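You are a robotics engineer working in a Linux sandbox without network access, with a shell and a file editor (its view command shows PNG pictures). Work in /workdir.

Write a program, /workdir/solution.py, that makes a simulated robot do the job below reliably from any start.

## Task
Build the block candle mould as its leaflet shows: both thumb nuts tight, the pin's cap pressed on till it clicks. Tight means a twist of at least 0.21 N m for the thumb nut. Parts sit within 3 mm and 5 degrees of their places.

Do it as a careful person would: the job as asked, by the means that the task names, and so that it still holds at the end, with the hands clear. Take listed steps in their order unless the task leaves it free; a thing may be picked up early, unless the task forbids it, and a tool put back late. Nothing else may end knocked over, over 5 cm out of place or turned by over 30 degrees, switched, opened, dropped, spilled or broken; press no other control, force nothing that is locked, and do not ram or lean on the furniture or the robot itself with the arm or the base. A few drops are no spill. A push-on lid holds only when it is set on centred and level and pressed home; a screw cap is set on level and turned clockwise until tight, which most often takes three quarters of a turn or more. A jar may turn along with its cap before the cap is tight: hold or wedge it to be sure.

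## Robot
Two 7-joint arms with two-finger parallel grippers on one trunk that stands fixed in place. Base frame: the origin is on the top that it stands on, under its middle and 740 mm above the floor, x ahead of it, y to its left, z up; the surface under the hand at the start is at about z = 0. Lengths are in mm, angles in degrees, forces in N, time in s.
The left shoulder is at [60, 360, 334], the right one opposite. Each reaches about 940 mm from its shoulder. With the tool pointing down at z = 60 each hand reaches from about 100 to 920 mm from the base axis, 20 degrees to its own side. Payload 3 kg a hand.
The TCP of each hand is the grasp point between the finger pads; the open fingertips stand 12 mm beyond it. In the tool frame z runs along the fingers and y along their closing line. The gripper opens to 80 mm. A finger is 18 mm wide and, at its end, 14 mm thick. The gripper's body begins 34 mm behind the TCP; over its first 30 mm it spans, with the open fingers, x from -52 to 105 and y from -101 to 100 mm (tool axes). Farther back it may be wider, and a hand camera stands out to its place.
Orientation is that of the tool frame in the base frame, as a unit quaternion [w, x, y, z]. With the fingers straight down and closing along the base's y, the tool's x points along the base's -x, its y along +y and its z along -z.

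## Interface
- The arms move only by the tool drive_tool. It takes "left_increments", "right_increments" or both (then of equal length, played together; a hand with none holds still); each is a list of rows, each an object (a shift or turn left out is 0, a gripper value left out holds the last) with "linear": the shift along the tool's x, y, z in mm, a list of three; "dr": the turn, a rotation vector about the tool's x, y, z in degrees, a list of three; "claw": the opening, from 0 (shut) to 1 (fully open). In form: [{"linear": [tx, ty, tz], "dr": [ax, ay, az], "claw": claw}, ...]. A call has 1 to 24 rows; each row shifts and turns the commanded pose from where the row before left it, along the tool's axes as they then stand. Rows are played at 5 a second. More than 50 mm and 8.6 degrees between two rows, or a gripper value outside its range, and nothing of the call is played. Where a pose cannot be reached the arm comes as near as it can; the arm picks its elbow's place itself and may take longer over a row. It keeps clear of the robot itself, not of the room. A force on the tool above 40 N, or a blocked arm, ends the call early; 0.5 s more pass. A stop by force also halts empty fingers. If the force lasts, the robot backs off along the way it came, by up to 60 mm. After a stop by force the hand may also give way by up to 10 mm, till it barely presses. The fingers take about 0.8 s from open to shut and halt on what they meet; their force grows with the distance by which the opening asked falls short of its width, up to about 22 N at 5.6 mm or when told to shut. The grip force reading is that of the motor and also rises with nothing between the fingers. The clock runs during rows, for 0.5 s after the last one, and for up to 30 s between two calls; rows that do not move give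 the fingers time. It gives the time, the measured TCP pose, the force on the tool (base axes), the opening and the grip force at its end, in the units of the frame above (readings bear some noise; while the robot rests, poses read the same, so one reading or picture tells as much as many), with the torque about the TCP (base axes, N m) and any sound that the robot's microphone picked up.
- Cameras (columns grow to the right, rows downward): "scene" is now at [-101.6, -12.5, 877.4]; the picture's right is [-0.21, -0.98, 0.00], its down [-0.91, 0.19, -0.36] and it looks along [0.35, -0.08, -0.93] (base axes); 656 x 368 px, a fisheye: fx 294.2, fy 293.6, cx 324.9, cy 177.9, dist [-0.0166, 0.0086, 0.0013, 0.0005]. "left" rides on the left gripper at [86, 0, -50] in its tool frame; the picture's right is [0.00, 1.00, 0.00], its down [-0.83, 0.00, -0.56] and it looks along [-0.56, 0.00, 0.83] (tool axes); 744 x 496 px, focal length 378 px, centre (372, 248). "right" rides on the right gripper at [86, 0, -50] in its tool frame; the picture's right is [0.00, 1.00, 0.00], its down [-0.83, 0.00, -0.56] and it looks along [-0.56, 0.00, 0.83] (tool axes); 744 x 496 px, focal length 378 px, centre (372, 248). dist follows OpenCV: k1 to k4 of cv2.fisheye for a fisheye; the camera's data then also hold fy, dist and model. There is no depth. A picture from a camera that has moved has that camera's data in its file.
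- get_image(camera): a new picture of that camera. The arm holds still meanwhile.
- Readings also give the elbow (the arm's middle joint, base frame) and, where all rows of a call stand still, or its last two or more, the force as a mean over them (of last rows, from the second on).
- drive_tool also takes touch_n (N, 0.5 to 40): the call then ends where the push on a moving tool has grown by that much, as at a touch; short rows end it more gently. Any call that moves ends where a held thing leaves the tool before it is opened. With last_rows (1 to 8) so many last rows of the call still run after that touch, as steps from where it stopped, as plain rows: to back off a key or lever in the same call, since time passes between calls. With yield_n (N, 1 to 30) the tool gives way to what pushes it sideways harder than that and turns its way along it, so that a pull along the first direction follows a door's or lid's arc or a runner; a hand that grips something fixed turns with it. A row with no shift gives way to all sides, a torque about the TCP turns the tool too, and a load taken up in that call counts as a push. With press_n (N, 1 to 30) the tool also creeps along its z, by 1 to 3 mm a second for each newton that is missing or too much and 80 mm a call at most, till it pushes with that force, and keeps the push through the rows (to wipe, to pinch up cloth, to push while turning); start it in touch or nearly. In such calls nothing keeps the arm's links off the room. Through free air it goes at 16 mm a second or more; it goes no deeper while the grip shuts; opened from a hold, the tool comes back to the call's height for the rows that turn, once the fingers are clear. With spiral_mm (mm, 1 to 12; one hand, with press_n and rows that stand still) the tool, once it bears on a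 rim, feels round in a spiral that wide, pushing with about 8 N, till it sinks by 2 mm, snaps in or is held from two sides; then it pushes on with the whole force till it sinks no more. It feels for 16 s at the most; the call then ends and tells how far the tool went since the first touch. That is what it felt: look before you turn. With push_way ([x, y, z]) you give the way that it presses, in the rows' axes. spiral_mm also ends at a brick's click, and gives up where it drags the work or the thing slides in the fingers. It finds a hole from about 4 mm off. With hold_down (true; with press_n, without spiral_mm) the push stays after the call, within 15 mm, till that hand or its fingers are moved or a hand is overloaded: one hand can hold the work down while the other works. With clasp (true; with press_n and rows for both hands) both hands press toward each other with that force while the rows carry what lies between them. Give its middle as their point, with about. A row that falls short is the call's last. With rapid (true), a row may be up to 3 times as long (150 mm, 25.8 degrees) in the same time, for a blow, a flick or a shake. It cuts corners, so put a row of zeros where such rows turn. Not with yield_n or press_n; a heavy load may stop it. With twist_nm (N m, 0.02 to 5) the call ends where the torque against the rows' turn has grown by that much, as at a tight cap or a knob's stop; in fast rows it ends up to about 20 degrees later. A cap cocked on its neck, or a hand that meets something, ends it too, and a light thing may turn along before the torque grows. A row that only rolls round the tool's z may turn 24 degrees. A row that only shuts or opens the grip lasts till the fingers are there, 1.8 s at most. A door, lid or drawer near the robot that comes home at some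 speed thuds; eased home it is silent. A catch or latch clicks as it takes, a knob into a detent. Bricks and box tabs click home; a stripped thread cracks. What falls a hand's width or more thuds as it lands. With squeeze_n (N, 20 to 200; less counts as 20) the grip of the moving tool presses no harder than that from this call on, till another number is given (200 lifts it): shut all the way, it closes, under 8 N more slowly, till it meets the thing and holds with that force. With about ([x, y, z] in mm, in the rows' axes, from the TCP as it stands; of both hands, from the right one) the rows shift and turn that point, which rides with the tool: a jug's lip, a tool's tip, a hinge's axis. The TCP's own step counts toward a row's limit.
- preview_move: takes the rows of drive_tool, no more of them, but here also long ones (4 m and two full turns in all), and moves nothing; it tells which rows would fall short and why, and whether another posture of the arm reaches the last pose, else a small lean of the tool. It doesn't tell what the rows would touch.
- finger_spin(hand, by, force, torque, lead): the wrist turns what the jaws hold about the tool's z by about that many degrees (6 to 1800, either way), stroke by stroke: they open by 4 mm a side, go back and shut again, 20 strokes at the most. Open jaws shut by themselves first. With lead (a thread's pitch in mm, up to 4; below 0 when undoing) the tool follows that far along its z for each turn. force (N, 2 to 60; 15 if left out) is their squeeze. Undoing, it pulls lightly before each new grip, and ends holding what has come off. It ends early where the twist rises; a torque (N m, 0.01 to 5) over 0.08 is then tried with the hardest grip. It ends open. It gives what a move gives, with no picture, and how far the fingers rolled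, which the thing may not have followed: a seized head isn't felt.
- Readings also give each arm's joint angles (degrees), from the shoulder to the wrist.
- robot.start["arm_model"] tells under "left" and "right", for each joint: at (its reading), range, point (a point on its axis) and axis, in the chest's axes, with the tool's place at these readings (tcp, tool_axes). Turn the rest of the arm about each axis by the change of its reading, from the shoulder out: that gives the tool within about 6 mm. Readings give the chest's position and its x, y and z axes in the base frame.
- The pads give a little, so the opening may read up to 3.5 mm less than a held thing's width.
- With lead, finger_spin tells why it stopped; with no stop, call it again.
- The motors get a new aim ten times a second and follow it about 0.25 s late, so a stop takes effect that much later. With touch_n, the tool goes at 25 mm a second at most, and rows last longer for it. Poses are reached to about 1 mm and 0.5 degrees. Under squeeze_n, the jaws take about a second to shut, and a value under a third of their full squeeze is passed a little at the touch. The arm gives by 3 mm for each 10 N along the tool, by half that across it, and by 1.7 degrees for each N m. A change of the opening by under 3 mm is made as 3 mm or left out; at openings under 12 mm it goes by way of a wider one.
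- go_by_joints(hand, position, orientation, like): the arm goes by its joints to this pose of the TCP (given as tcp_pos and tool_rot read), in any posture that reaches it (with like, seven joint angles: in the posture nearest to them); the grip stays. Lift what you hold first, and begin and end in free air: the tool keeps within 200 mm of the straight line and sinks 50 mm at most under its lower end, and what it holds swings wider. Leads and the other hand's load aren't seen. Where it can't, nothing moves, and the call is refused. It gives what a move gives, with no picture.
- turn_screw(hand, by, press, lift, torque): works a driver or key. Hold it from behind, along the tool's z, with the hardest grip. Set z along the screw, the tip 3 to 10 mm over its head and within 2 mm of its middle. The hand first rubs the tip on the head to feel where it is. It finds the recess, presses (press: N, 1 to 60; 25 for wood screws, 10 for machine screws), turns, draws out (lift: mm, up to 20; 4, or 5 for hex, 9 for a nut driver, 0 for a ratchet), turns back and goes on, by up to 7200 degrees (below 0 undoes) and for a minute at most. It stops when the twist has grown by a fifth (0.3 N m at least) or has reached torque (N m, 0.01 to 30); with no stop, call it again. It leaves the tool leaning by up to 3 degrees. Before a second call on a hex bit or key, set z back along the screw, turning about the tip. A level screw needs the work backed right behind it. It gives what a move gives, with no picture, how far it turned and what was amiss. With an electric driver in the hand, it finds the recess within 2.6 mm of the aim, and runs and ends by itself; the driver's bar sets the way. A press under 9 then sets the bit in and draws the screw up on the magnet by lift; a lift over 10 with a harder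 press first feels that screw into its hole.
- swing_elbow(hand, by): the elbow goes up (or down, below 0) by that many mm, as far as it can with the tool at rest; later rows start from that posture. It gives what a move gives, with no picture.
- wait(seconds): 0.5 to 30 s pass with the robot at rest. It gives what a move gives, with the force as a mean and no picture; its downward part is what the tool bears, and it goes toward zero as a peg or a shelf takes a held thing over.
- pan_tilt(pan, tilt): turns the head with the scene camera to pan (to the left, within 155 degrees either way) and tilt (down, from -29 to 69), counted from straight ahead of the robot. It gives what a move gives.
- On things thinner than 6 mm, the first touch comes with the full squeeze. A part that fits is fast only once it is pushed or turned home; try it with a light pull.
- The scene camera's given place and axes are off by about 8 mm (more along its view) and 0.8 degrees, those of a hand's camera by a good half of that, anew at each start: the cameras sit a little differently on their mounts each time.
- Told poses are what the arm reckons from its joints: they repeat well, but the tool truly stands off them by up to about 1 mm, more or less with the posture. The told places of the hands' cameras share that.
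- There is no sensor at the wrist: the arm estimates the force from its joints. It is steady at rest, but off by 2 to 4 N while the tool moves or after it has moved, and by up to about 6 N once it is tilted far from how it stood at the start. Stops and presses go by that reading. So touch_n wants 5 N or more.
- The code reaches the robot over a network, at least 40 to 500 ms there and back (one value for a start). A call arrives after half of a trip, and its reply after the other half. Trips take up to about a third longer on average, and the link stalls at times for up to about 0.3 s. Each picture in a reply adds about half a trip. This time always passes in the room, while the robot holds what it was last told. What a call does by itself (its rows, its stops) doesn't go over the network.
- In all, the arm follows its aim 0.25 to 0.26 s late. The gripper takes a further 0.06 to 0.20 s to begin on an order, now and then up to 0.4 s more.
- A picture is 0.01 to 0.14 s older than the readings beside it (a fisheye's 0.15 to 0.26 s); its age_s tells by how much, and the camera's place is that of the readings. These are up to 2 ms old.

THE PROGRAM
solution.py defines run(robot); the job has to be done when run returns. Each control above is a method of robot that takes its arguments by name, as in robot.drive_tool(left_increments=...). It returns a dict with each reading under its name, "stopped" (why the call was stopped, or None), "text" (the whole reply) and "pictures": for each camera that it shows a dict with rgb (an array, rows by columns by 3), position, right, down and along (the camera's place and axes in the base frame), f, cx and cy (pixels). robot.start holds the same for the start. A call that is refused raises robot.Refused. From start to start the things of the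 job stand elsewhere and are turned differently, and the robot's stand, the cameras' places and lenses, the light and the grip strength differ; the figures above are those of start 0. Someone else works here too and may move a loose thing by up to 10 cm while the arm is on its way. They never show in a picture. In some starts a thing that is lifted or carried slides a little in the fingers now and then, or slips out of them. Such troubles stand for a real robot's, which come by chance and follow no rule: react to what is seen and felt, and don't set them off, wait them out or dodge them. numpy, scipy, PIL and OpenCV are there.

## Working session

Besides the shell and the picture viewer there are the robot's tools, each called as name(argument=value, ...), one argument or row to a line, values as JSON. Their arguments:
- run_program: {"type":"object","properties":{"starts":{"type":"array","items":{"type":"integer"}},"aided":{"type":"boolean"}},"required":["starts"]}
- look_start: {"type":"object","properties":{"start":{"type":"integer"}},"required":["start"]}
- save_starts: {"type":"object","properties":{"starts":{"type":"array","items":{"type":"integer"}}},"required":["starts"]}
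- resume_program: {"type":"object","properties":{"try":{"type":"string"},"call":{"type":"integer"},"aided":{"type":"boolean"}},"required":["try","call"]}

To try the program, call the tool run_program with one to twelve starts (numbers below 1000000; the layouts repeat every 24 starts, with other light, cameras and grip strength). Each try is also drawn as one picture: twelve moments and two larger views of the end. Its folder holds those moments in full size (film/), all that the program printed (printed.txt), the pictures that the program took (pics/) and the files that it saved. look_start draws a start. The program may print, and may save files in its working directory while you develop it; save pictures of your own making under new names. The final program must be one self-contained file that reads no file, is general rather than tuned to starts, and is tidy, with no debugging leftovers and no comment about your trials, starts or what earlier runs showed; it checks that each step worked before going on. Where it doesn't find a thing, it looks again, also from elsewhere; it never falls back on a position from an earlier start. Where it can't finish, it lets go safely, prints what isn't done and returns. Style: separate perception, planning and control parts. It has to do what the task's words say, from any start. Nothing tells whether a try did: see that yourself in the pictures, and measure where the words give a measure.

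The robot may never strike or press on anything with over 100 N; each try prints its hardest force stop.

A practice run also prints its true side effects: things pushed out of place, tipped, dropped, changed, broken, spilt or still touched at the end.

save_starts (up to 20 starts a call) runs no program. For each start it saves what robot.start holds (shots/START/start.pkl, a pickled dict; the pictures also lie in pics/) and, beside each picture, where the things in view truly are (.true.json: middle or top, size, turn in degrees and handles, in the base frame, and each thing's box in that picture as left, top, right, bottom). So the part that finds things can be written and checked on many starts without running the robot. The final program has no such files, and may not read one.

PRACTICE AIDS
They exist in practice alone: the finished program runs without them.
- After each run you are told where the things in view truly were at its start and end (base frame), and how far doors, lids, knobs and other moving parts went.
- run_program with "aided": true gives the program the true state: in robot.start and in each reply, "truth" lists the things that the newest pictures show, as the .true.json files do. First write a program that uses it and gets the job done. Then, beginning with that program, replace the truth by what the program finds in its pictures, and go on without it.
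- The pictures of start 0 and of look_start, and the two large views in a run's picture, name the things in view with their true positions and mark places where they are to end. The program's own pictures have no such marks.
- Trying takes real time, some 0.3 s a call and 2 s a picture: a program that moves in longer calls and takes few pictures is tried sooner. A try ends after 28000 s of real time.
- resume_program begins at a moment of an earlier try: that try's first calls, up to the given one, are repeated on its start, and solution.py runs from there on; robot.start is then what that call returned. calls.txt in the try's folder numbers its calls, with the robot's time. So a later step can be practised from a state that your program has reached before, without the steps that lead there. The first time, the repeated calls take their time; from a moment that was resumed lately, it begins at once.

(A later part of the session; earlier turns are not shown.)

run_program(
  starts=[217,218,220,223,226,227,230,235],
  aided=true,
)

```text
start 217: the program ran to its end; ended at 413 s after 208 calls; force stops 0; side effects: none; picture: runs/061_start217/film.png
truly, at the start (base frame, mm): mould base middle [382.0, -413.0, 69.0], turned -43.0 degrees; wick pin middle [378.0, -266.0, 64.0], turned 88.0 degrees; corner post middle [407.0, -165.0, 55.0], turned -92.0 degrees; corner post middle [405.0, -215.0, 55.0], turned -92.0 degrees; corner post middle [357.0, -163.0, 55.0], turned -92.0 degrees; corner post middle [355.0, -213.0, 55.0], turned -92.0 degrees; fluted mould wall middle [306.0, -186.0, 48.0], turned -92.0 degrees; fluted mould wall middle [268.0, -184.0, 48.0], turned -92.0 degrees; smooth mould wall middle [230.0, -183.0, 48.0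], turned -92.0 degrees; smooth mould wall middle [192.0, -181.0, 48.0], turned -92.0 degrees; top frame middle [410.0, -628.0, 17.0], turned -88.0 degrees; centring bar middle [322.0, -631.0, 16.0], turned -88.0 degrees; frame rest middle [384.0, -629.0, 6.0], turned -88.0 degrees; mould leaflet middle [630.0, -443.0, 133.0], turned -87.0 degrees; white interlocking candle middle [405.0, -52.0, 17.0], turned -85.0 degrees; puzzle leaflet middle [604.0, 190.0, 133.0], turned -90.0 degrees
truly, at the end (base frame, mm): mould base middle [382.0, -413.0, 69.0], turned -43.0 degrees; mould pad middle [382.0, -413.0, 24.0], turned -133.0 degrees; wick pin middle [382.0, -413.0, 85.0], turned 137.0 degrees; corner post middle [407.0, -165.0, 55.0], turned -92.0 degrees; corner post middle [405.0, -215.0, 55.0], turned -92.0 degrees; corner post middle [357.0, -163.0, 55.0], turned -92.0 degrees; corner post middle [355.0, -213.0, 55.0], turned -92.0 degrees; fluted mould wall middle [306.0, -186.0, 48.0], turned -92.0 degrees; fluted mould wall middle [268.0, -184.0, 48.0], turned -92.0 degrees; smooth mould wall middle [230.0, -183.0, 48.0], turned -92.0 degrees; smooth mould wall middle [192.0, -181.0, 48.0], turned -92.0 degrees; top frame middle [410.0, -628.0, 17.0], turned -88.0 degrees; centring bar middle [322.0, -631.0, 16.0], turned -88.0 degrees; thumb nut middle [273.0, -584.0, 7.0], turned 79.0 degrees; thumb nut middle [206.0, -608.0, 7.0], turned -65.0 degrees; pin cap middle [226.0, -550.0, 8.0], turned 4.0 degrees
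truly, parts that move: light switch rocker turns from -7 (shut) to 7 (open) degrees: 7 at the start, 7 to 7 on the way, 7 at the end
The pad is found 3 mm from where it was thought to be, tilted by 90 degrees.
Trouble: the right hand was stopped: stopped in row 4 (right hand): the held thing left the tool; the commanded pose is now the measured one.
The pad is no longer in the fingers.
The pad is found 135 mm from where it was thought to be, tilted by 0 degrees.
Trouble: no tip.
Trouble: no tip.
Not done: the post is not in its place, the post is not in its place, the post is not in its place, the post is not in its place, the fluted wall is not in its place, the fluted wall is not in its place, the smooth wall is not in its place, the smooth wall is not in its place, the frame is not in its place, the bar is not in its place, the nut is not in its place, the nut is not in its place, the cap is not in its place.

start 218: the program ran to its end; ended at 312 s after 183 calls; force stops 0; side effects: none; picture: runs/061_start218/film.png
truly, at the start (base frame, mm): mould base middle [385.0, -112.0, 69.0], turned 91.0 degrees; mould pad middle [167.0, -217.0, 7.0], turned -82.0 degrees; corner post middle [456.0, 151.0, 55.0], turned -85.0 degrees; corner post middle [460.0, 102.0, 55.0], turned -85.0 degrees; corner post middle [406.0, 147.0, 55.0], turned -85.0 degrees; corner post middle [410.0, 98.0, 55.0], turned -85.0 degrees; fluted mould wall middle [359.0, 119.0, 48.0], turned -85.0 degrees; fluted mould wall middle [321.0, 116.0, 48.0], turned -85.0 degrees; smooth mould wall middle [283.0, 113.0, 48.0], turned -85.0 degrees; smooth mould wall middle [245.0, 110.0, 48.0], turned -85.0 degrees; top frame middle [393.0, -332.0, 17.0], turned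 -80.0 degrees; centring bar middle [306.0, -347.0, 16.0], turned -80.0 degrees; thumb nut middle [156.0, -146.0, 7.0], turned -146.0 degrees; thumb nut middle [284.0, -118.0, 7.0], turned -96.0 degrees; mould leaflet middle [628.0, -55.0, 133.0], turned -92.0 degrees; light switch rocker middle [785.0, -250.0, 453.0], turned to 7.0 degrees (shut -7.0, open 7.0)
truly, at the end (base frame, mm): mould base middle [385.0, -112.0, 69.0], turned 91.0 degrees; mould pad middle [385.0, -113.0, 24.0], turned -89.0 degrees; wick pin middle [386.0, -112.0, 85.0], turned -133.0 degrees; corner post middle [456.0, 151.0, 55.0], turned -85.0 degrees; corner post middle [460.0, 102.0, 55.0], turned -85.0 degrees; corner post middle [406.0, 147.0, 55.0], turned -85.0 degrees; corner post middle [410.0, 98.0, 55.0], turned -85.0 degrees; fluted mould wall middle [359.0, 119.0, 48.0], turned -85.0 degrees; fluted mould wall middle [321.0, 116.0, 48.0], turned -85.0 degrees; smooth mould wall middle [283.0, 113.0, 48.0], turned -85.0 degrees; smooth mould wall middle [245.0, 110.0, 48.0], turned -85.0 degrees; top frame middle [393.0, -332.0, 17.0], turned -80.0 degrees; centring bar middle [306.0, -347.0, 16.0], turned -80.0 degrees; thumb nut middle [156.0, -146.0, 7.0], turned -146.0 degrees; thumb nut middle [284.0, -118.0, 7.0], turned -96.0 degrees
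truly, parts that move: light switch rocker turns from -7 (shut) to 7 (open) degrees: 7 at the start, 7 to 7 on the way, 7 at the end
The pad is found 1 mm from where it was thought to be, tilted by 90 degrees.
Not done: the post is not in its place, the post is not in its place, the post is not in its place, the post is not in its place, the fluted wall is not in its place, the fluted wall is not in its place, the smooth wall is not in its place, the smooth wall is not in its place, the frame is not in its place, the bar is not in its place, the nut is not in its place, the nut is not in its place, the cap is not in its place.

start 220: the program ran to its end; ended at 306 s after 185 calls; force stops 0; side effects: none; picture: runs/061_start220/film.png
truly, at the start (base frame, mm): mould base middle [322.0, -411.0, 69.0], turned -100.0 degrees; mould pad middle [451.0, -461.0, 7.0], turned 171.0 degrees; wick pin middle [365.0, -249.0, 64.0], turned 95.0 degrees; corner post middle [381.0, -146.0, 55.0], turned -85.0 degrees; corner post middle [385.0, -195.0, 55.0], turned -85.0 degrees; corner post middle [331.0, -150.0, 55.0], turned -85.0 degrees; corner post middle [335.0, -200.0, 55.0], turned -85.0 degrees; fluted mould wall middle [284.0, -179.0, 48.0], turned -85.0 degrees; fluted mould wall middle [246.0, -182.0, 48.0], turned -85.0 degrees; smooth mould wall middle [208.0, -185.0, 48.0], turned -85.0 degrees; smooth mould wall middle [170.0, -188.0, 48.0], turned -85.0 degrees; top frame middle [402.0, -636.0, 17.0], turned -84.0 degrees; centring bar middle [315.0, -646.0, 16.0], turned -84.0 degrees; white interlocking candle middle [405.0, -52.0, 17.0], turned -85.0 degrees; puzzle leaflet middle [604.0, 190.0, 133.0], turned -90.0 degrees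; brown interlocking candle middle [405.0, 40.0, 17.0], turned -96.0 degrees
truly, at the end (base frame, mm): mould base middle [322.0, -411.0, 69.0], turned -100.0 degrees; mould pad middle [323.0, -411.0, 24.0], turned -100.0 degrees; wick pin middle [323.0, -412.0, 85.0], turned 59.0 degrees; corner post middle [381.0, -146.0, 55.0], turned -85.0 degrees; corner post middle [385.0, -195.0, 55.0], turned -85.0 degrees; corner post middle [331.0, -150.0, 55.0], turned -85.0 degrees; corner post middle [335.0, -200.0, 55.0], turned -85.0 degrees; fluted mould wall middle [284.0, -179.0, 48.0], turned -85.0 degrees; fluted mould wall middle [246.0, -182.0, 48.0], turned -85.0 degrees; smooth mould wall middle [208.0, -185.0, 48.0], turned -85.0 degrees; smooth mould wall middle [170.0, -188.0, 48.0], turned -85.0 degrees; top frame middle [402.0, -636.0, 17.0], turned -84.0 degrees; centring bar middle [315.0, -646.0, 16.0], turned -84.0 degrees; pin cap middle [123.0, -667.0, 8.0], turned 140.0 degrees
truly, parts that move: light switch rocker turns from -7 (shut) to 7 (open) degrees: 7 at the start, 7 to 7 on the way, 7 at the end
The pad is found 0 mm from where it was thought to be, tilted by 89 degrees.
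Not done: the post is not in its place, the post is not in its place, the post is not in its place, the post is not in its place, the fluted wall is not in its place, the fluted wall is not in its place, the smooth wall is not in its place, the smooth wall is not in its place, the frame is not in its place, the bar is not in its place, the nut is not in its place, the nut is not in its place, the cap is not in its place.

start 223: the program ran to its end; ended at 577 s after 293 calls; force stops 0; side effects: none; picture: runs/061_start223/film.png
truly, at the start (base frame, mm): mould base middle [260.0, -130.0, 69.0], turned 27.0 degrees; mould pad middle [180.0, -280.0, 7.0], turned -99.0 degrees; corner post middle [319.0, 121.0, 55.0], turned -99.0 degrees; corner post middle [311.0, 72.0, 55.0], turned -99.0 degrees; corner post middle [270.0, 130.0, 55.0], turned -99.0 degrees; corner post middle [262.0, 80.0, 55.0], turned -99.0 degrees; fluted mould wall middle [217.0, 113.0, 48.0], turned -99.0 degrees; fluted mould wall middle [179.0, 119.0, 48.0], turned -99.0 degrees; smooth mould wall middle [142.0, 126.0, 48.0], turned -99.0 degrees; smooth mould wall middle [104.0, 132.0, 48.0], turned -99.0 degrees; top frame middle [371.0, -338.0, 17.0], turned -91.0 degrees; centring bar middle [283.0, -337.0, 16.0], turned -91.0 degrees; thumb nut middle [236.0, -364.0, 7.0], turned -170.0 degrees; pin cap middle [410.0, -28.0, 8.0], turned 84.0 degrees; mould leaflet middle [584.0, -124.0, 133.0], turned -87.0 degrees; light switch rocker middle [735.0, -250.0, 453.0], turned to 7.0 degrees (shut -7.0, open 7.0)
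truly, at the end (base frame, mm): mould base middle [260.0, -130.0, 69.0], turned 27.0 degrees; mould pad middle [260.0, -131.0, 24.0], turned 27.0 degrees; corner post middle [319.0, 121.0, 55.0], turned -99.0 degrees; corner post middle [311.0, 72.0, 55.0], turned -99.0 degrees; corner post middle [270.0, 130.0, 55.0], turned -99.0 degrees; corner post middle [262.0, 80.0, 55.0], turned -99.0 degrees; fluted mould wall middle [217.0, 113.0, 48.0], turned -99.0 degrees; fluted mould wall middle [179.0, 119.0, 48.0], turned -99.0 degrees; smooth mould wall middle [142.0, 126.0, 48.0], turned -99.0 degrees; smooth mould wall middle [104.0, 132.0, 48.0], turned -99.0 degrees; top frame middle [371.0, -338.0, 17.0], turned -91.0 degrees; centring bar middle [283.0, -337.0, 16.0], turned -91.0 degrees; thumb nut middle [236.0, -364.0, 7.0], turned -170.0 degrees
truly, parts that move: light switch rocker turns from -7 (shut) to 7 (open) degrees: 7 at the start, 7 to 7 on the way, 7 at the end
The pad is found 1 mm from where it was thought to be, tilted by 91 degrees.
The pad is found 2 mm from where it was thought to be, tilted by 179 degrees.
The pad is found 0 mm from where it was thought to be, tilted by 90 degrees.
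The pad is found 4 mm from where it was thought to be, tilted by 0 degrees.
Not done: the post is not in its place, the post is not in its place, the post is not in its place, the post is not in its place, the fluted wall is not in its place, the fluted wall is not in its place, the smooth wall is not in its place, the smooth wall is not in its place, the frame is not in its place, the bar is not in its place, the nut is not in its place, the nut is not in its place, the cap is not in its place.

start 226: the program ran to its end; ended at 421 s after 192 calls; force stops 0; side effects: none; picture: runs/061_start226/film.png
truly, at the start (base frame, mm): mould base middle [364.0, -397.0, 69.0], turned -143.0 degrees; mould pad middle [178.0, -341.0, 7.0], turned -86.0 degrees; wick pin middle [430.0, -246.0, 64.0], turned 91.0 degrees; corner post middle [453.0, -144.0, 55.0], turned -89.0 degrees; corner post middle [454.0, -194.0, 55.0], turned -89.0 degrees; corner post middle [403.0, -145.0, 55.0], turned -89.0 degrees; corner post middle [404.0, -194.0, 55.0], turned -89.0 degrees; fluted mould wall middle [354.0, -170.0, 48.0], turned -89.0 degrees; fluted mould wall middle [316.0, -171.0, 48.0], turned -89.0 degrees; smooth mould wall middle [278.0, -171.0, 48.0], turned -89.0 degrees; smooth mould wall middle [240.0, -172.0, 48.0], turned -89.0 degrees; top frame middle [301.0, -641.0, 17.0], turned -90.0 degrees; thumb nut middle [450.0, -581.0, 7.0], turned -155.0 degrees; frame rest middle [275.0, -641.0, 6.0], turned -90.0 degrees; mould leaflet middle [636.0, -467.0, 133.0], turned -89.0 degrees; white interlocking candle middle [405.0, -52.0, 17.0], turned -85.0 degrees
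truly, at the end (base frame, mm): mould base middle [364.0, -397.0, 69.0], turned -143.0 degrees; mould pad middle [364.0, -397.0, 24.0], turned -143.0 degrees; wick pin middle [365.0, -398.0, 85.0], turned 29.0 degrees; corner post middle [453.0, -144.0, 55.0], turned -89.0 degrees; corner post middle [454.0, -194.0, 55.0], turned -89.0 degrees; corner post middle [403.0, -145.0, 55.0], turned -89.0 degrees; corner post middle [404.0, -194.0, 55.0], turned -89.0 degrees; fluted mould wall middle [354.0, -170.0, 48.0], turned -89.0 degrees; fluted mould wall middle [316.0, -171.0, 48.0], turned -89.0 degrees; smooth mould wall middle [278.0, -171.0, 48.0], turned -89.0 degrees; smooth mould wall middle [240.0, -172.0, 48.0], turned -89.0 degrees; top frame middle [301.0, -641.0, 17.0], turned -90.0 degrees; centring bar middle [213.0, -641.0, 16.0], turned -90.0 degrees; thumb nut middle [450.0, -581.0, 7.0], turned -155.0 degrees
truly, parts that move: light switch rocker turns from -7 (shut) to 7 (open) degrees: 7 at the start, 7 to 7 on the way, 7 at the end
The pad is found 1 mm from where it was thought to be, tilted by 90 degrees.
The pad is found 1 mm from where it was thought to be, tilted by 0 degrees.
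Not done: the post is not in its place, the post is not in its place, the post is not in its place, the post is not in its place, the fluted wall is not in its place, the fluted wall is not in its place, the smooth wall is not in its place, the smooth wall is not in its place, the frame is not in its place, the bar is not in its place, the nut is not in its place, the nut is not in its place, the cap is not in its place.

start 227: the program ran to its end; ended at 764 s after 333 calls; force stops 0; side effects: none; picture: runs/061_start227/film.png
truly, at the start (base frame, mm): mould base middle [319.0, -158.0, 69.0], turned -88.0 degrees; mould pad middle [144.0, -197.0, 7.0], turned -25.0 degrees; corner post middle [351.0, 101.0, 55.0], turned -97.0 degrees; corner post middle [345.0, 52.0, 55.0], turned -97.0 degrees; corner post middle [301.0, 107.0, 55.0], turned -97.0 degrees; corner post middle [295.0, 58.0, 55.0], turned -97.0 degrees; fluted mould wall middle [249.0, 88.0, 48.0], turned -97.0 degrees; fluted mould wall middle [211.0, 93.0, 48.0], turned -97.0 degrees; smooth mould wall middle [173.0, 97.0, 48.0], turned -97.0 degrees; smooth mould wall middle [135.0, 102.0, 48.0], turned -97.0 degrees; top frame middle [427.0, -366.0, 17.0], turned -92.0 degrees; centring bar middle [339.0, -362.0, 16.0], turned -92.0 degrees; thumb nut middle [207.0, -295.0, 7.0], turned 39.0 degrees; pin cap middle [445.0, -118.0, 8.0], turned 83.0 degrees; frame rest middle [401.0, -365.0, 6.0], turned -92.0 degrees; mould leaflet middle [600.0, -229.0, 133.0], turned -93.0 degrees
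truly, at the end (base frame, mm): mould base middle [319.0, -158.0, 69.0], turned -88.0 degrees; mould pad middle [319.0, -158.0, 24.0], turned -88.0 degrees; corner post middle [351.0, 101.0, 55.0], turned -97.0 degrees; corner post middle [345.0, 52.0, 55.0], turned -97.0 degrees; corner post middle [301.0, 107.0, 55.0], turned -97.0 degrees; corner post middle [295.0, 58.0, 55.0], turned -97.0 degrees; fluted mould wall middle [249.0, 88.0, 48.0], turned -97.0 degrees; fluted mould wall middle [211.0, 93.0, 48.0], turned -97.0 degrees; smooth mould wall middle [173.0, 97.0, 48.0], turned -97.0 degrees; smooth mould wall middle [135.0, 102.0, 48.0], turned -97.0 degrees; top frame middle [427.0, -366.0, 17.0], turned -92.0 degrees; centring bar middle [339.0, -362.0, 16.0], turned -92.0 degrees; thumb nut middle [242.0, -384.0, 7.0], turned -107.0 degrees; thumb nut middle [207.0, -295.0, 7.0], turned 39.0 degrees; pin cap middle [445.0, -118.0, 8.0], turned 83.0 degrees
truly, parts that move: light switch rocker turns from -7 (shut) to 7 (open) degrees: 7 at the start, 7 to 7 on the way, 7 at the end
The pad is found 2 mm from where it was thought to be, tilted by 90 degrees.
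The pad is found 2 mm from where it was thought to be, tilted by 180 degrees.
The pad is found 1 mm from where it was thought to be, tilted by 90 degrees.
Trouble: the left arm would fall short on its way down.
The pad is found 6 mm from where it was thought to be, tilted by 0 degrees.
Not done: the post is not in its place, the post is not in its place, the post is not in its place, the post is not in its place, the fluted wall is not in its place, the fluted wall is not in its place, the smooth wall is not in its place, the smooth wall is not in its place, the frame is not in its place, the bar is not in its place, the nut is not in its place, the nut is not in its place, the cap is not in its place.

start 230: the program ran to its end; ended at 773 s after 342 calls; force stops 0; side effects: none; picture: runs/061_start230/film.png
truly, at the start (base frame, mm): mould base middle [304.0, -81.0, 69.0], turned -91.0 degrees; mould pad middle [447.0, -27.0, 7.0], turned 42.0 degrees; corner post middle [461.0, 165.0, 55.0], turned -93.0 degrees; corner post middle [459.0, 115.0, 55.0], turned -93.0 degrees; corner post middle [411.0, 168.0, 55.0], turned -93.0 degrees; corner post middle [409.0, 118.0, 55.0], turned -93.0 degrees; fluted mould wall middle [360.0, 145.0, 48.0], turned -93.0 degrees; fluted mould wall middle [322.0, 147.0, 48.0], turned -93.0 degrees; smooth mould wall middle [284.0, 149.0, 48.0], turned -93.0 degrees; smooth mould wall middle [246.0, 151.0, 48.0], turned -93.0 degrees; top frame middle [454.0, -288.0, 17.0], turned -82.0 degrees; centring bar middle [366.0, -300.0, 16.0], turned -82.0 degrees; thumb nut middle [47.0, -212.0, 7.0], turned -95.0 degrees; thumb nut middle [266.0, -307.0, 7.0], turned 30.0 degrees; mould leaflet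 middle [640.0, -68.0, 133.0], turned -89.0 degrees; frame rest middle [428.0, -291.0, 6.0], turned -82.0 degrees
truly, at the end (base frame, mm): mould base middle [304.0, -81.0, 69.0], turned -91.0 degrees; mould pad middle [304.0, -81.0, 24.0], turned 179.0 degrees; wick pin middle [304.0, -81.0, 85.0], turned -25.0 degrees; corner post middle [461.0, 165.0, 55.0], turned -93.0 degrees; corner post middle [459.0, 115.0, 55.0], turned -93.0 degrees; corner post middle [411.0, 168.0, 55.0], turned -93.0 degrees; corner post middle [409.0, 118.0, 55.0], turned -93.0 degrees; fluted mould wall middle [360.0, 145.0, 48.0], turned -93.0 degrees; fluted mould wall middle [322.0, 147.0, 48.0], turned -93.0 degrees; smooth mould wall middle [284.0, 149.0, 48.0], turned -93.0 degrees; smooth mould wall middle [246.0, 151.0, 48.0], turned -93.0 degrees; top frame middle [454.0, -288.0, 17.0], turned -82.0 degrees; centring bar middle [366.0, -300.0, 16.0], turned -82.0 degrees; thumb nut middle [47.0, -212.0, 7.0], turned -95.0 degrees; thumb nut middle [266.0, -307.0, 7.0], turned 30.0 degrees
truly, parts that move: light switch rocker turns from -7 (shut) to 7 (open) degrees: 7 at the start, 7 to 7 on the way, 7 at the end
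Trouble: the pad is not seen where it should be.
The pad is found 90 mm from where it was thought to be, tilted by 0 degrees.
The pad is found 6 mm from where it was thought to be, tilted by 90 degrees.
Trouble: the right arm would fall short on its way down.
Trouble: the left arm would fall short on its way down.
Trouble: the right arm would fall short on its way down.
Trouble: the left arm would fall short on its way down.
Trouble: the left arm would fall short on its way down.
Trouble: the right arm would fall short on its way down.
Trouble: the left arm would fall short on its way down.
Trouble: there is no free way for the right arm.
Trouble: the left arm would fall short on its way down.
Trouble: the right arm would fall short on its way down.
Trouble: the left arm would fall short on its way down.
Trouble: there is no free way for the left arm.
Trouble: the right arm would fall short on its way down.
The pad is found 2 mm from where it was thought to be, tilted by 0 degrees.
Not done: the post is not in its place, the post is not in its place, the post is not in its place, the post is not in its place, the fluted wall is not in its place, the fluted wall is not in its place, the smooth wall is not in its place, the smooth wall is not in its place, the frame is not in its place, the bar is not in its place, the nut is not in its place, the nut is not in its place, the cap is not in its place.

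start 235: the program ran to its end; ended at 604 s after 295 calls; force stops 0; side effects: none; picture: runs/061_start235/film.png
truly, at the start (base frame, mm): mould base middle [349.0, -123.0, 69.0], turned -29.0 degrees; mould pad middle [164.0, -139.0, 7.0], turned -25.0 degrees; corner post middle [330.0, 150.0, 55.0], turned -91.0 degrees; corner post middle [330.0, 100.0, 55.0], turned -91.0 degrees; corner post middle [280.0, 151.0, 55.0], turned -91.0 degrees; corner post middle [280.0, 101.0, 55.0], turned -91.0 degrees; fluted mould wall middle [230.0, 127.0, 48.0], turned -91.0 degrees; fluted mould wall middle [192.0, 127.0, 48.0], turned -91.0 degrees; smooth mould wall middle [154.0, 128.0, 48.0], turned -91.0 degrees; smooth mould wall middle [116.0, 128.0, 48.0], turned -91.0 degrees; top frame middle [402.0, -344.0, 17.0], turned -86.0 degrees; centring bar middle [315.0, -350.0, 16.0], turned -86.0 degrees; thumb nut middle [260.0, -415.0, 7.0], turned -135.0 degrees; thumb nut middle [185.0, -240.0, 7.0], turned 87.0 degrees; light switch rocker middle [785.0, -250.0, 453.0], turned to 7.0 degrees (shut -7.0, open 7.0); mould leaflet middle [618.0, -142.0, 133.0], turned -95.0 degrees
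truly, at the end (base frame, mm): mould base middle [349.0, -123.0, 69.0], turned -29.0 degrees; mould pad middle [350.0, -123.0, 24.0], turned 62.0 degrees; corner post middle [330.0, 150.0, 55.0], turned -91.0 degrees; corner post middle [330.0, 100.0, 55.0], turned -91.0 degrees; corner post middle [280.0, 151.0, 55.0], turned -91.0 degrees; corner post middle [280.0, 101.0, 55.0], turned -91.0 degrees; fluted mould wall middle [230.0, 127.0, 48.0], turned -91.0 degrees; fluted mould wall middle [192.0, 127.0, 48.0], turned -91.0 degrees; smooth mould wall middle [154.0, 128.0, 48.0], turned -91.0 degrees; smooth mould wall middle [116.0, 128.0, 48.0], turned -91.0 degrees; top frame middle [402.0, -344.0, 17.0], turned -86.0 degrees; centring bar middle [315.0, -350.0, 16.0], turned -86.0 degrees; thumb nut middle [260.0, -415.0, 7.0], turned -135.0 degrees; thumb nut middle [185.0, -240.0, 7.0], turned 87.0 degrees; pin cap middle [261.0, -289.0, 8.0], turned -129.0 degrees
truly, parts that move: light switch rocker turns from -7 (shut) to 7 (open) degrees: 7 at the start, 7 to 7 on the way, 7 at the end
The pad is found 2 mm from where it was thought to be, tilted by 90 degrees.
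The pad is found 4 mm from where it was thought to be, tilted by 180 degrees.
The pad is found 1 mm from where it was thought to be, tilted by 91 degrees.
The pad is found 69 mm from where it was thought to be, tilted by 0 degrees.
Not done: the post is not in its place, the post is not in its place, the post is not in its place, the post is not in its place, the fluted wall is not in its place, the fluted wall is not in its place, the smooth wall is not in its place, the smooth wall is not in its place, the frame is not in its place, the bar is not in its place, the nut is not in its place, the nut is not in its place, the cap is not in its place.
```

```bash
cd /workdir; for d in runs/061*; do echo $d; grep "FACE\|INJECT\|^cpu" $d/log.txt | cut -c1-110; done; grep -n "MOVE\|##\|preview\|REFUSED" runs/061_start230/log.txt | cut -c1-330 | sed -n 1,70p
```

```text
runs/061_start217
  FACE 0.06 0 0.0
  FACE 0.1 0 0.0
  FACE 0.27 24 0.21
  FACE 0.49 24 0.12
INJECT told 90 -> 90 [ 0. -1.  0.] {'name': 'mould pad', 'centre': [140.0, -702.0, 23.0], 'size': [46.0, 46.0,
  FACE -0.97 24 1.0
INJECT told 179 -> 1 [-0.01  0.02  1.  ] {'name': 'mould pad', 'centre': [129.0, -580.0, 7.0], 'size': [46.0, 
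cpu 110 wall 506 clock 413
runs/061_start218
  FACE 0.0 0 0.0
  FACE 0.63 24 1.0
INJECT told 90 -> 90 [ 0.71 -0.7   0.  ] {'name': 'mould pad', 'centre': [140.0, -20.0, 23.0], 'size': [46.0, 
cpu 45 wall 347 clock 312
runs/061_start220
  FACE -0.01 0 0.0
  FACE 0.24 24 0.5
  FACE 0.01 0 0.0
  FACE 0.43 24 0.38
INJECT told 91 -> 89 [ 0.71 -0.7   0.01] {'name': 'mould pad', 'centre': [200.0, -640.0, 23.0], 'size': [46.0,
cpu 49 wall 344 clock 306
runs/061_start223
  FACE -0.33 24 0.58
  FACE -0.62 24 0.92
INJECT told 89 -> 91 [-0.   -1.   -0.01] {'name': 'mould pad', 'centre': [480.0, -421.0, 23.0], 'size': [46.0,
  FACE 0.93 24 0.0
INJECT told 1 -> 179 [ 0.01  0.01 -1.  ] {'name': 'mould pad', 'centre': [480.0, -419.0, 16.0], 'size': [46.0,
  FACE 0.34 24 0.08
  FACE -0.63 24 0.88
INJECT told 90 -> 90 [0.   1.   0.01] {'name': 'mould pad', 'centre': [480.0, -420.0, 23.0], 'size': [46.0, 46
  FACE -0.93 24 1.0
INJECT told 180 -> 0 [ 0. -0.  1.] {'name': 'mould pad', 'centre': [480.0, -424.0, 7.0], 'size': [46.0, 46.0, 
cpu 129 wall 666 clock 577
runs/061_start226
  FACE 0.03 0 0.0
  FACE 0.13 0 0.0
  FACE 0.21 24 0.5
  FACE 0.49 24 0.21
INJECT told 90 -> 90 [ 0.71 -0.7   0.01] {'name': 'mould pad', 'centre': [461.0, -701.0, 23.0], 'size': [46.0,
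  FACE -1.0 24 1.0
INJECT told 180 -> 0 [ 0. -0.  1.] {'name': 'mould pad', 'centre': [140.0, -701.0, 7.0], 'size': [46.0, 46.0, 
cpu 94 wall 484 clock 420
runs/061_start227
  FACE 0.0 0 0.0
  FACE -0.63 24 1.0
INJECT told 90 -> 90 [-0.   -1.   -0.01] {'name': 'mould pad', 'centre': [439.0, -21.0, 23.0], 'size': [46.0, 
  FACE -1.0 24 0.29
INJECT told 180 -> 180 [-0.  0. -1.] {'name': 'mould pad', 'centre': [180.0, -82.0, 7.0], 'size': [46.0, 46.0,
  FACE -0.0 0 0.0
  FACE -0.01 0 0.0
  FACE -0.25 24 0.96
  FACE 0.36 24 0.5
  FACE 0.64 24 0.25
INJECT told 90 -> 90 [-0.72  0.7   0.  ] {'name': 'mould pad', 'centre': [259.0, -459.0, 23.0], 'size': [46.0,
  FACE -1.0 24 1.0
INJECT told 180 -> 0 [ 0. -0.  1.] {'name': 'mould pad', 'centre': [263.0, -464.0, 7.0], 'size': [46.0, 46.0, 
cpu 474 wall 1138 clock 764
runs/061_start230
  FACE -0.97 24 1.0
INJECT told 180 -> 0 [-0.01 -0.01  1.  ] {'name': 'mould pad', 'centre': [456.0, -116.0, 7.0], 'size': [46.0, 
  FACE -0.01 0 0.0
  FACE 0.21 24 0.96
  FACE 0.01 0 0.0
  FACE 0.44 24 1.0
INJECT told 90 -> 90 [ 0.02 -1.   -0.01] {'name': 'mould pad', 'centre': [140.0, -26.0, 23.0], 'size': [46.0, 
  FACE -0.91 24 1.0
INJECT told 180 -> 0 [ 0. -0.  1.] {'name': 'mould pad', 'centre': [500.0, -421.0, 7.0], 'size': [46.0, 46.0, 
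cpu 321 wall 1000 clock 772
runs/061_start235
  FACE -0.0 0 0.0
  FACE -0.63 24 1.0
INJECT told 90 -> 90 [0.01 1.   0.01] {'name': 'mould pad', 'centre': [460.0, 62.0, 23.0], 'size': [46.0, 46.0
  FACE -1.0 24 0.0
INJECT told 180 -> 180 [ 0.  0. -1.] {'name': 'mould pad', 'centre': [460.0, 64.0, 7.0], 'size': [46.0, 46.0, 
  FACE 0.01 0 0.0
  FACE -0.62 24 1.0
INJECT told 89 -> 91 [-0.71 -0.7  -0.01] {'name': 'mould pad', 'centre': [379.0, -20.0, 23.0], 'size': [46.0, 
  FACE -0.98 24 1.0
INJECT told 179 -> 1 [-0.01 -0.01  1.  ] {'name': 'mould pad', 'centre': [401.0, 1.0, 7.0], 'size': [46.0, 46.
cpu 231 wall 785 clock 604
63:MOVE pad right at [ -0.   -24.3   15.61] lean 12 drop 0 cost 7.1 to [ 460. -100.    0.] None
67:43 preview_move every row is in reach
74:## Trouble: the pad is not seen where it should be.
124:## The pad is found 90 mm from where it was thought to be, tilted by 0 degrees.
127:MOVE pad left at [ 0.    0.   20.11] lean 50 drop 0 cost 13.1 to [140. -20.   0.] None
167:94 preview_move every row is in reach
186:108 preview_move every row is in reach
234:## The pad is found 6 mm from where it was thought to be, tilted by 90 degrees.
235:MOVE pad right at [ -0.   -15.    20.39] lean 30 drop 0 cost 7.2 to [304.1  -80.88  17.17] base
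242:137 preview_move right hand would fall short: row 3 (row 3: the arm would meet the robot's body; short by 11.0 mm and 0.0 degrees; another posture of the arm reaches the last pose)
243:## Trouble: the right arm would fall short on its way down.
244:MOVE pad left at [ -0.   -15.    20.39] lean 30 drop 0 cost 7.4 to [304.1  -80.88  17.17] base
253:146 preview_move left hand would fall short: row 3 (row 3: the arm would meet the robot's body; short by 14.0 mm and 0.0 degrees; another posture of the arm reaches the last pose)
254:## Trouble: the left arm would fall short on its way down.
255:MOVE pad right at [ -0.   -15.    20.39] lean 30 drop 0 cost 7.9 to [304.1  -80.88  17.17] base
262:153 preview_move right hand would fall short: row 3 (row 3: the arm would meet the robot's body; short by 15.0 mm and 0.0 degrees; another posture of the arm reaches the last pose)
263:## Trouble: the right arm would fall short on its way down.
264:MOVE pad left at [ -0.   -15.    20.39] lean 30 drop 0 cost 8.1 to [304.1  -80.88  17.17] base
271:160 preview_move left hand would fall short: row 3 (row 3: the arm would meet the robot's body; short by 13.0 mm and 0.0 degrees; another posture of the arm reaches the last pose)
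272:## Trouble: the left arm would fall short on its way down.
273:MOVE pad left at [ -0.   -15.    20.39] lean 30 drop 0 cost 8.9 to [304.1  -80.88  17.17] base
277:164 preview_move left hand would fall short: row 3 (row 3: the arm would meet the robot's body; short by 13.0 mm and 0.0 degrees; another posture of the arm reaches the last pose)
278:## Trouble: the left arm would fall short on its way down.
279:MOVE pad right at [ -0.   -15.    20.39] lean 30 drop 0 cost 9.1 to [304.1  -80.88  17.17] base
288:173 preview_move right hand would fall short: row 3 (row 3: the arm would meet the robot's body; short by 13.0 mm and 0.0 degrees; another posture of the arm reaches the last pose)
289:## Trouble: the right arm would fall short on its way down.
290:MOVE pad left at [ -0.   -15.    20.39] lean 30 drop 0 cost 9.5 to [304.1  -80.88  17.17] base
299:182 preview_move left hand would fall short: row 3 (row 3: the arm would meet the robot's body; short by 11.0 mm and 0.0 degrees; another posture of the arm reaches the last pose)
300:## Trouble: the left arm would fall short on its way down.
301:MOVE pad right at [ -0.   -15.    20.39] lean 30 drop 0 cost 9.9 to [304.1  -80.88  17.17] base
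305:## Trouble: there is no free way for the right arm.
306:MOVE pad left at [ -0.   -15.    20.39] lean 30 drop 0 cost 10.1 to [304.1  -80.88  17.17] base
311:190 preview_move left hand would fall short: row 3 (row 3: the arm would meet the robot's body; short by 14.0 mm and 0.0 degrees; another posture of the arm reaches the last pose)
312:## Trouble: the left arm would fall short on its way down.
313:MOVE pad right at [ -0.   -15.    20.39] lean 30 drop 0 cost 10.5 to [304.1  -80.88  17.17] base
320:197 preview_move right hand would fall short: row 3 (row 3: the arm would meet the robot's body; short by 15.0 mm and 0.0 degrees; another posture of the arm reaches the last pose)
321:## Trouble: the right arm would fall short on its way down.
322:MOVE pad left at [ -0.   -15.    20.39] lean 30 drop 0 cost 10.8 to [304.1  -80.88  17.17] base
331:206 preview_move left hand would fall short: row 3 (row 3: the arm would meet the robot's body; short by 11.0 mm and 0.0 degrees; another posture of the arm reaches the last pose)
332:## Trouble: the left arm would fall short on its way down.
333:MOVE pad left at [ -0.   -15.    20.39] lean 30 drop 0 cost 11.4 to [304.1  -80.88  17.17] base
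335:## Trouble: there is no free way for the left arm.
336:MOVE pad right at [ -0.   -15.    20.39] lean 30 drop 0 cost 11.5 to [304.1  -80.88  17.17] base
345:216 preview_move right hand would fall short: row 3 (row 3: the arm would meet the robot's body; short by 16.0 mm and 0.0 degrees; another posture of the arm reaches the last pose)
346:## Trouble: the right arm would fall short on its way down.
347:MOVE pad right at [ -0.  -15.    7.7] lean 66 drop 0 cost 5.1 to [ 500. -420.    0.] None
354:223 preview_move every row is in reach
377:239 preview_move every row is in reach
401:## The pad is found 2 mm from where it was thought to be, tilted by 0 degrees.
402:MOVE pad right at [15.    0.   20.39] lean 30 drop 0 cost 3.3 to [304.1  -80.88  17.17] base
406:262 preview_move every row is in reach
424:MOVE pad right at [15.17  0.02 19.83] lean 28 drop 0 cost 0.1 to [304.1  -80.88  17.17] base
427:276 preview_move every row is in reach
462:MOVE pin right at [  0.   0. 110.] lean 0 drop 0 cost 0.4 to [304.48 -81.08  25.93] base
467:301 preview_move every row is in reach
491:316 preview_move every row is in reach
539:## Not done: the post is not in its place, the post is not in its place, the post is not in its place, the post is not in its place, the fluted wall is not in its place, the fluted wall is not in its place, the smooth wall is not in its place, the smooth wall is not in its place, the frame is not in its place, the bar is not
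```

```bash
cd /workdir; cat src/40_arm_model.py; sed -n 234,262p runs/061_start230/log.txt | cut -c1-200; grep -n "MOVE\|cpu" runs/061_start227/log.txt | cut -c1-150
```

```text
# ================================================================================================
# Planning
# ================================================================================================

class ArmModel:
    """Kinematics and rough bulk of one arm. A posture is a row of seven joint readings."""

    # Per joint: the twist and the side step from the joint before, then the step along the axis.
    LINKS = np.array([turn(x=twist) @ shift(aside, 0, along) for twist, aside, along in (
        (0, 0, 0), (-90, 0, 0), (90, 0, 316), (90, 82.5, 0), (-90, -82.5, 384), (90, 0, 0), (90, 88, 207))])
    ZERO = np.array([0, 0, 0, 0, 0, 180, 180.0])
    # Balls (x, y, z, radius) around the pedestal and each link, with the berth that the robot gives itself.
    # The last link is the tool.
    BALLS = (
        ((7, 11, -294, 72), (-76, -5, -287, 85), (5, 4, -227, 87)),
        ((1, -2, -161, 63), (-6, -25, -119, 65), (-11, -30, -25, 60), (0, -68, 0, 64)),
        ((-2, -21, 82, 63), (-4, -41, 47, 68), (1, -102, 23, 63), (3, -160, -2, 61)),
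        ((0, 0, -95, 60), (42, 35, -42, 64), (83, 55, 0, 62)),
        ((0, 0, 55, 58), (-40, 35, 30, 58), (-83, 95, 0, 58)),
        ((0, 0, -230, 56), (0, 45, -180, 44), (0, 75, -125, 36), (0, 85, -65, 38), (0, 75, 0, 52)),
        ((-8, 2, 6, 42), (31, 20, 11, 43), (85, 30, 2, 54), (88, -8, 3, 53), (75, 52, -2, 52)),
        ((-12, 4, -142, 43), (18, 5, -145, 46), (-12, 73, -112, 33), (93, 3, -67, 26), (57, -3, -89, 17),
         (-31, -1, -49, 32), (-21, 2, -83, 40), (2, -72, -98, 39), (14, 91, -83, 18),
         *((0, y, -52, 31) for y in (-82, 82)), *((0, y, z, 28) for y in (-41, 0, 41) for z in (-54, -89)),
         (0, -49, 9, 18), (0, 49, 9, 18)),
    )
    LINK_OF = np.concatenate([[k] * len(balls) for k, balls in enumerate(BALLS)])
    RADII = np.array([ball[3] for balls in BALLS for ball in balls], float)
    MAST = np.array([(-29, -10, 26, 53), (16, 11, 32, 30), (16, -11, 32, 30), (1, 0, 76, 28), (-24, -9, 84, 35),
                     *((-17 - 0.17 * z, 0, 130 + z, 22) for z in range(0, 480, 30)),
                     *((-95, 0, z, 34) for z in range(610, 800, 45)), (-130, 0, 880, 97)], float)
    # Points on the pedestals, and on the berths round them that the robot keeps its hands out of.
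    PEDESTALS = np.concatenate([points for y in (-360, 360) for points in (
        box_skin(box((-90, 78), (y - 95, y + 95), (0, 16)), 8),
        *(level_spots(ring(73 - z / 9, 80, 60, y), z) for z in range(0, 140, 8)))])
    BERTHS = np.concatenate([level_spots(ring(np.interp(z, (100, 120), (97, 75)), 100, 66, y), z)
                             for y in (-354, 354) for z in range(30, 180, 6)])

    def __init__(self, told, chest):
        self.shoulder = np.array(told['point'][0]) + chest
        self.limits = np.array(told['range'], float)
        side = np.sign(told['axis'][0][2])
        self.sense = np.array([side, 1, side, -1, side, -1, side])
        self.centres = [np.c_[np.array(balls)[:, :3], np.ones(len(balls))].T for balls in self.BALLS]
        for centres, across in zip(self.centres, (1, 1, 2, 1, 2, 1, 2, 1)):  # the left arm mirrors the right one
            centres[across] *= side

    @classmethod
    def _link(cls, k, angles):
        spin = np.zeros(np.shape(angles) + (4, 4))
        spin[..., 0, 0] = spin[..., 1, 1] = np.cos(angles)
        spin[..., 1, 0] = np.sin(angles)
        spin[..., 0, 1] = -spin[..., 1, 0]
        spin[..., 2, 2] = spin[..., 3, 3] = 1
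        return cls.LINKS[k] @ spin

    def frames(self, postures):
        """The frames of the pedestal and the seven links, for rows of postures."""
        links = self._link(slice(7), np.radians(np.atleast_2d(postures) * self.sense + self.ZERO))
        frames = np.empty((8, len(links), 4, 4))
        frames[0] = shift(*self.shoulder)
        for k in range(7):
            frames[k + 1] = frames[k] @ links[:, k]
        return frames

    def strays(self, postures, zeros):
        """How the tool stands off its told poses if the joints truly stand some degrees off their readings."""
        return np.linalg.inv(self.frames(postures)[-1]) @ self.frames(np.add(postures, zeros))[-1]

    def balls(self, postures):
        placed = [(frame @ centres)[:, :3] for frame, centres in zip(self.frames(postures), self.centres)]
        return np.concatenate(placed, axis=2).transpose(0, 2, 1)

    def postures(self, pose, spacing=2.5):
        """The postures within the joint limits that reach a pose, for a sweep of the last joint."""
        last = np.radians(np.arange(*self.limits[6], spacing) * self.sense[6] + self.ZERO[6])
        wrist = pose @ inverse(self._link(6, last))
        seen = (inverse(wrist) @ np.r_[self.shoulder, 1])[:, :3]
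        upper, lower = np.hypot(316, 82.5), np.hypot(384, 82.5)
        with np.errstate(invalid='ignore', divide='ignore'):
            bend = np.arccos(((seen ** 2).sum(1) - upper ** 2 - lower ** 2) / (2 * upper * lower))
            elbow = -bend - np.arctan2(82.5, 316) - np.arctan2(82.5, 384)
            along = inverse(self._link(3, np.nan_to_num(elbow)) @ self._link(4, 0.0)) @ [0, 0, -316, 1]
            roll = np.arcsin(seen[:, 2] / along[:, 0])
        found = []
        for fifth in (roll, np.pi - roll):
            sixth = (np.arctan2(along[:, 2], along[:, 0] * np.cos(fifth))
                     - np.arctan2(seen[:, 1], seen[:, 0]))
            forearm = self._link(3, elbow) @ self._link(4, fifth) @ self._link(5, sixth)
            ball = wrist[:, :3, :3] @ forearm[:, :3, :3].transpose(0, 2, 1)
            for sign in (1, -1):
                found.append(np.c_[np.arctan2(sign * ball[:, 1, 2], sign * ball[:, 0, 2]),
                                   sign * np.arccos(np.clip(ball[:, 2, 2], -1, 1)),
                                   np.arctan2(sign * ball[:, 2, 1], -sign * ball[:, 2, 0]),
                                   elbow, fifth, sixth, last])
        middle = self.limits.mean(axis=1)
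        found = (np.degrees(np.concatenate(found)) - self.ZERO) * self.sense
        found = (found - middle + 180) % 360 - 180 + middle
        return found[self.slack(found).min(axis=1) >= 0]

    def jacobians(self, postures):
        """The tool's poses, and how they move with each joint: mm per radian, and radians times 200."""
        frames = self.frames(postures)[1:]
        axes, levers = frames[..., :3, 2].T * self.sense, (frames[-1, :, :3, 3] - frames[..., :3, 3]).T
        moves = axes[[1, 2, 0]] * levers[[2, 0, 1]] - axes[[2, 0, 1]] * levers[[1, 2, 0]]
        return frames[-1], np.concatenate([moves, 200 * axes]).transpose(1, 0, 2)

    def follow(self, postures, poses):
        """The postures that lead through close poses with the least motion; not a number where none does."""
        chain = []
        for pose in poses:
            for _ in range(2):
                now, jacobians = self.jacobians(np.where(np.isnan(postures), 0, postures))
                spin = pose[:3, :3] @ now[:, :3, :3].transpose(0, 2, 1)
                spin = (spin - spin.transpose(0, 2, 1))[:, [2, 0, 1], [1, 2, 0]]
                error = np.hstack([pose[:3, 3] - now[:, :3, 3], 100 * spin])
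                across = jacobians.transpose(0, 2, 1)
                change = across @ np.linalg.solve(jacobians @ across + np.eye(6), error[..., None])
                postures = postures + np.degrees(change[..., 0])
            postures = np.where(np.abs(error).max(axis=1, keepdims=True) < 5, postures, np.nan)
            chain.append(postures)
        return np.array(chain)

    def slack(self, postures):
        """How far each joint is from its nearer limit."""
        return np.minimum(postures - self.limits[:, 0], self.limits[:, 1] - postures)

    @staticmethod
    def _gap(centres, radii, others, other_radii):
        squares = (centres ** 2).sum(axis=2)[:, :, None] + (others ** 2).sum(axis=2)[:, None]
        spans = np.sqrt(np.abs(squares - 2 * centres @ others.transpose(0, 2, 1)))
        return (spans - (radii[:, None] + other_radii)).reshape(len(spans), -1).min(axis=1)

    def own_gap(self, balls):
        """The least gap between the far links and the arm's own near links or the mast."""
        far, near = np.arange(len(self.RADII)) >= np.argmax(self.LINK_OF == 5) + 2, self.LINK_OF <= 2
        moving = self.LINK_OF >= 3
        return np.minimum(self._gap(balls[:, far], self.RADII[far], balls[:, near], self.RADII[near]),
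                          self._gap(balls[:, moving], self.RADII[moving], self.MAST[None, :, :3], self.MAST[:, 3]))

    def load_gap(self, postures, load, other):
        """The least gap from balls round some points of the tool's frame to the near links, the mast or another arm."""
        tools, near = self.frames(postures)[-1], self.LINK_OF <= 3
        points, sizes = load @ tools[:, :3, :3].transpose(0, 2, 1) + tools[:, None, :3, 3], np.full(len(load), 22)
        return np.min([self._gap(points, sizes, self.balls(postures)[:, near], self.RADII[near]),
                       self._gap(points, sizes, self.MAST[None, :, :3], self.MAST[:, 3]),
                       self._gap(points, sizes, other, self.RADII)], axis=0)

    def gap_to_arm(self, balls, other):
        return self._gap(balls, self.RADII, other, self.RADII)
## The pad is found 6 mm from where it was thought to be, tilted by 90 degrees.
MOVE pad right at [ -0.   -15.    20.39] lean 30 drop 0 cost 7.2 to [304.1  -80.88  17.17] base
131 291s drive r 2  p [ 117.7 -115.9  295.7] z [-0.03 -0.14] F [0.4 0.7 1.3] M [-0.11  0.01  0.16] w 62.1   
132 294s go_by r 0  p [372.4 -15.  367.7] z [-0.09  0.25] F [0.7 0.9 0.5] M [-0.36  0.23  0.09] w 62.1 [-16 -32  52 133  43  70 -14]  
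133 297s go_by r 0  p [121.4 303.2 413.9] z [-0.45  0.63] F [1.9 2.7 0.9] M [-0.15 -0.19  0.05] w 62.1 [-38 -11 114 112  70  47 -17]  
134 299s go_by r 0  p [299.5 160.1 374.6] z [-0.3   0.95] F [2.8 1.6 0.2] M [ 0.01 -0.22  0.19] w 62.1 [-41  30  99 136 105  42 -40]  
135 301s go_by r 0  p [190.2  65.3 234.2] z [0.05 1.  ] F [ 1.6  1.4 -0.9] M [ 0.08 -0.17 -0.05] w 62.1 [-41  66  81 161 141  42 -60]  
136 302s drive r 1  p [190.6  65.4 234.3] z [0.05 1.  ] F [ 1.7  1.4 -1. ] M [ 0.1  -0.17 -0.05] w 62.1   
137 preview_move right hand would fall short: row 3 (row 3: the arm would meet the robot's body; short by 11.0 mm and 0.0 degrees; another posture of the arm reaches the last pose)
## Trouble: the right arm would fall short on its way down.
MOVE pad left at [ -0.   -15.    20.39] lean 30 drop 0 cost 7.4 to [304.1  -80.88  17.17] base
138 308s drive l 2  p [299.2 360.  539.7] z [-0. -0.] F [ 3.1  0.  -0.9] M [0.1  0.26 0.22] w 62.2   
139 311s go_by r 0  p [347.7 121.7 387.4] z [-0.38  0.89] F [ 1.4  3.2 -1.6] M [ 0.21 -0.16  0.  ] w 62.1 [-41  41  89 134  90  56 -70]  
140 313s go_by r 0  p [335.5 150.1 486.4] z [-0.58  0.56] F [1.1 2.6 0.3] M [-0.28 -0.07  0.13] w 62.1 [-41  18  97 108  38  69 -79]  
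141 316s go_by r 0  p [ 525.9 -286.6  412.8] z [-0.15  0.04] F [0.5 1.  0.2] M [-0.04  0.12  0.05] w 62.1 [-28 -13  32 117  10  83 -46]  
142 319s go_by r 0  p [ 227.2 -669.5  500.5] z [-0.06  0.01] F [-0.6  0.5  0.8] M [-0.03 -0.15  0.2 ] w 62.1 [-19 -42 -28 126 -20  95 -12]  
143 322s go_by l 0  p [334.1 123.4 400.7] z [-0.38  0.66] F [ 3.2 -1.4 -2.8] M [0.48 0.33 0.38] w 62.2 [ 13  -4  34 113 -10 118   6]  
144 324s go_by l 0  p [180.4 -45.6 329.8] z [-0.14  0.88] F [ 4.2 -1.2 -0.9] M [0.2  0.16 0.46] w 62.2 [ 20  47  74  94 -20 134  12]  
145 325s drive l 1  p [180.6 -45.4 329.7] z [-0.14  0.88] F [ 4.  -1.3 -0.8] M [0.21 0.15 0.45] w 62.2   
146 preview_move left hand would fall short: row 3 (row 3: the arm would meet the robot's body; short by 14.0 mm and 0.0 degrees; another posture of the arm reaches the last pose)
## Trouble: the left arm would fall short on its way down.
MOVE pad right at [ -0.   -15.    20.39] lean 30 drop 0 cost 7.9 to [304.1  -80.88  17.17] base
147 331s drive r 2  p [ 227.5 -669.8  500.7] z [-0.06  0.01] F [-0.1 -0.1  0.8] M [ 0.07 -0.15  0.03] w 62.1   
148 333s go_by l 0  p [334.4 123.3 400.2] z [-0.38  0.66] F [ 2.5 -0.5 -2.8] M [0.29 0.15 0.25] w 62.2 [  7  -4  39 113 -10 118   6]  
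149 335s go_by l 0  p [299.  360.5 540.3] z [ 0. -0.] F [ 1.2  1.7 -1.7] M [-0.13 -0.14 -0.06] w 62.2 [ -1 -54   0 132   0 102   0]  
150 338s go_by r 0  p [ 411.8 -144.7  479.3] z [0.13 0.7 ] F [2.6 2.2 1.9] M [-0.36  0.1   0.27] w 62.1 [ 14 -41   3 145  49  62  29]  
151 341s go_by r 0  p [162.8  47.9 330.2] z [-0.02  0.87] F [2.8 3.6 1.6] M [-0.24  0.    0.17] w 62.1 [ 48 -40  32 163 117  28  69]  
152 342s drive r 1  p [163.5  47.8 329.9] z [-0.02  0.86] F [3.1 3.6 1.3] M [-0.37  0.13  0.32] w 62.1   
153 preview_move right hand would fall short: row 3 (row 3: the arm would meet the robot's body; short by 15.0 mm and 0.0 degrees; another posture of the arm reaches the last pose)
63:MOVE pad right at [15.    0.   20.11] lean 50 drop 0 cost 5.9 to [440. -20.   0.] None
146:MOVE pad left at [-0.    6.62  7.65] lean 114 drop 0 cost 7.8 to [180. -80.   0.] None
250:MOVE pad right at [15.    0.   -2.92] lean 156 drop 0 cost 2.2 to [ 260. -460.    0.] None
328:MOVE pad left at [-0.   21.99  7.7 ] lean 55 drop 0 cost 17.4 to [460.  40.   0.] None
336:MOVE pad right at [ 0.  15.   7.7] lean 90 drop 0 cost 17.7 to [ 260. -460.    0.] None
396:MOVE pad right at [15.    0.   20.39] lean 30 drop 0 cost 3.4 to [ 319.8  -157.46   17.54] base
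449:MOVE pin right at [  0.   0. 110.] lean 0 drop 0 cost 1.0 to [ 319.71 -157.91   26.96] base
517:cpu 474 wall 1138 clock 764
```

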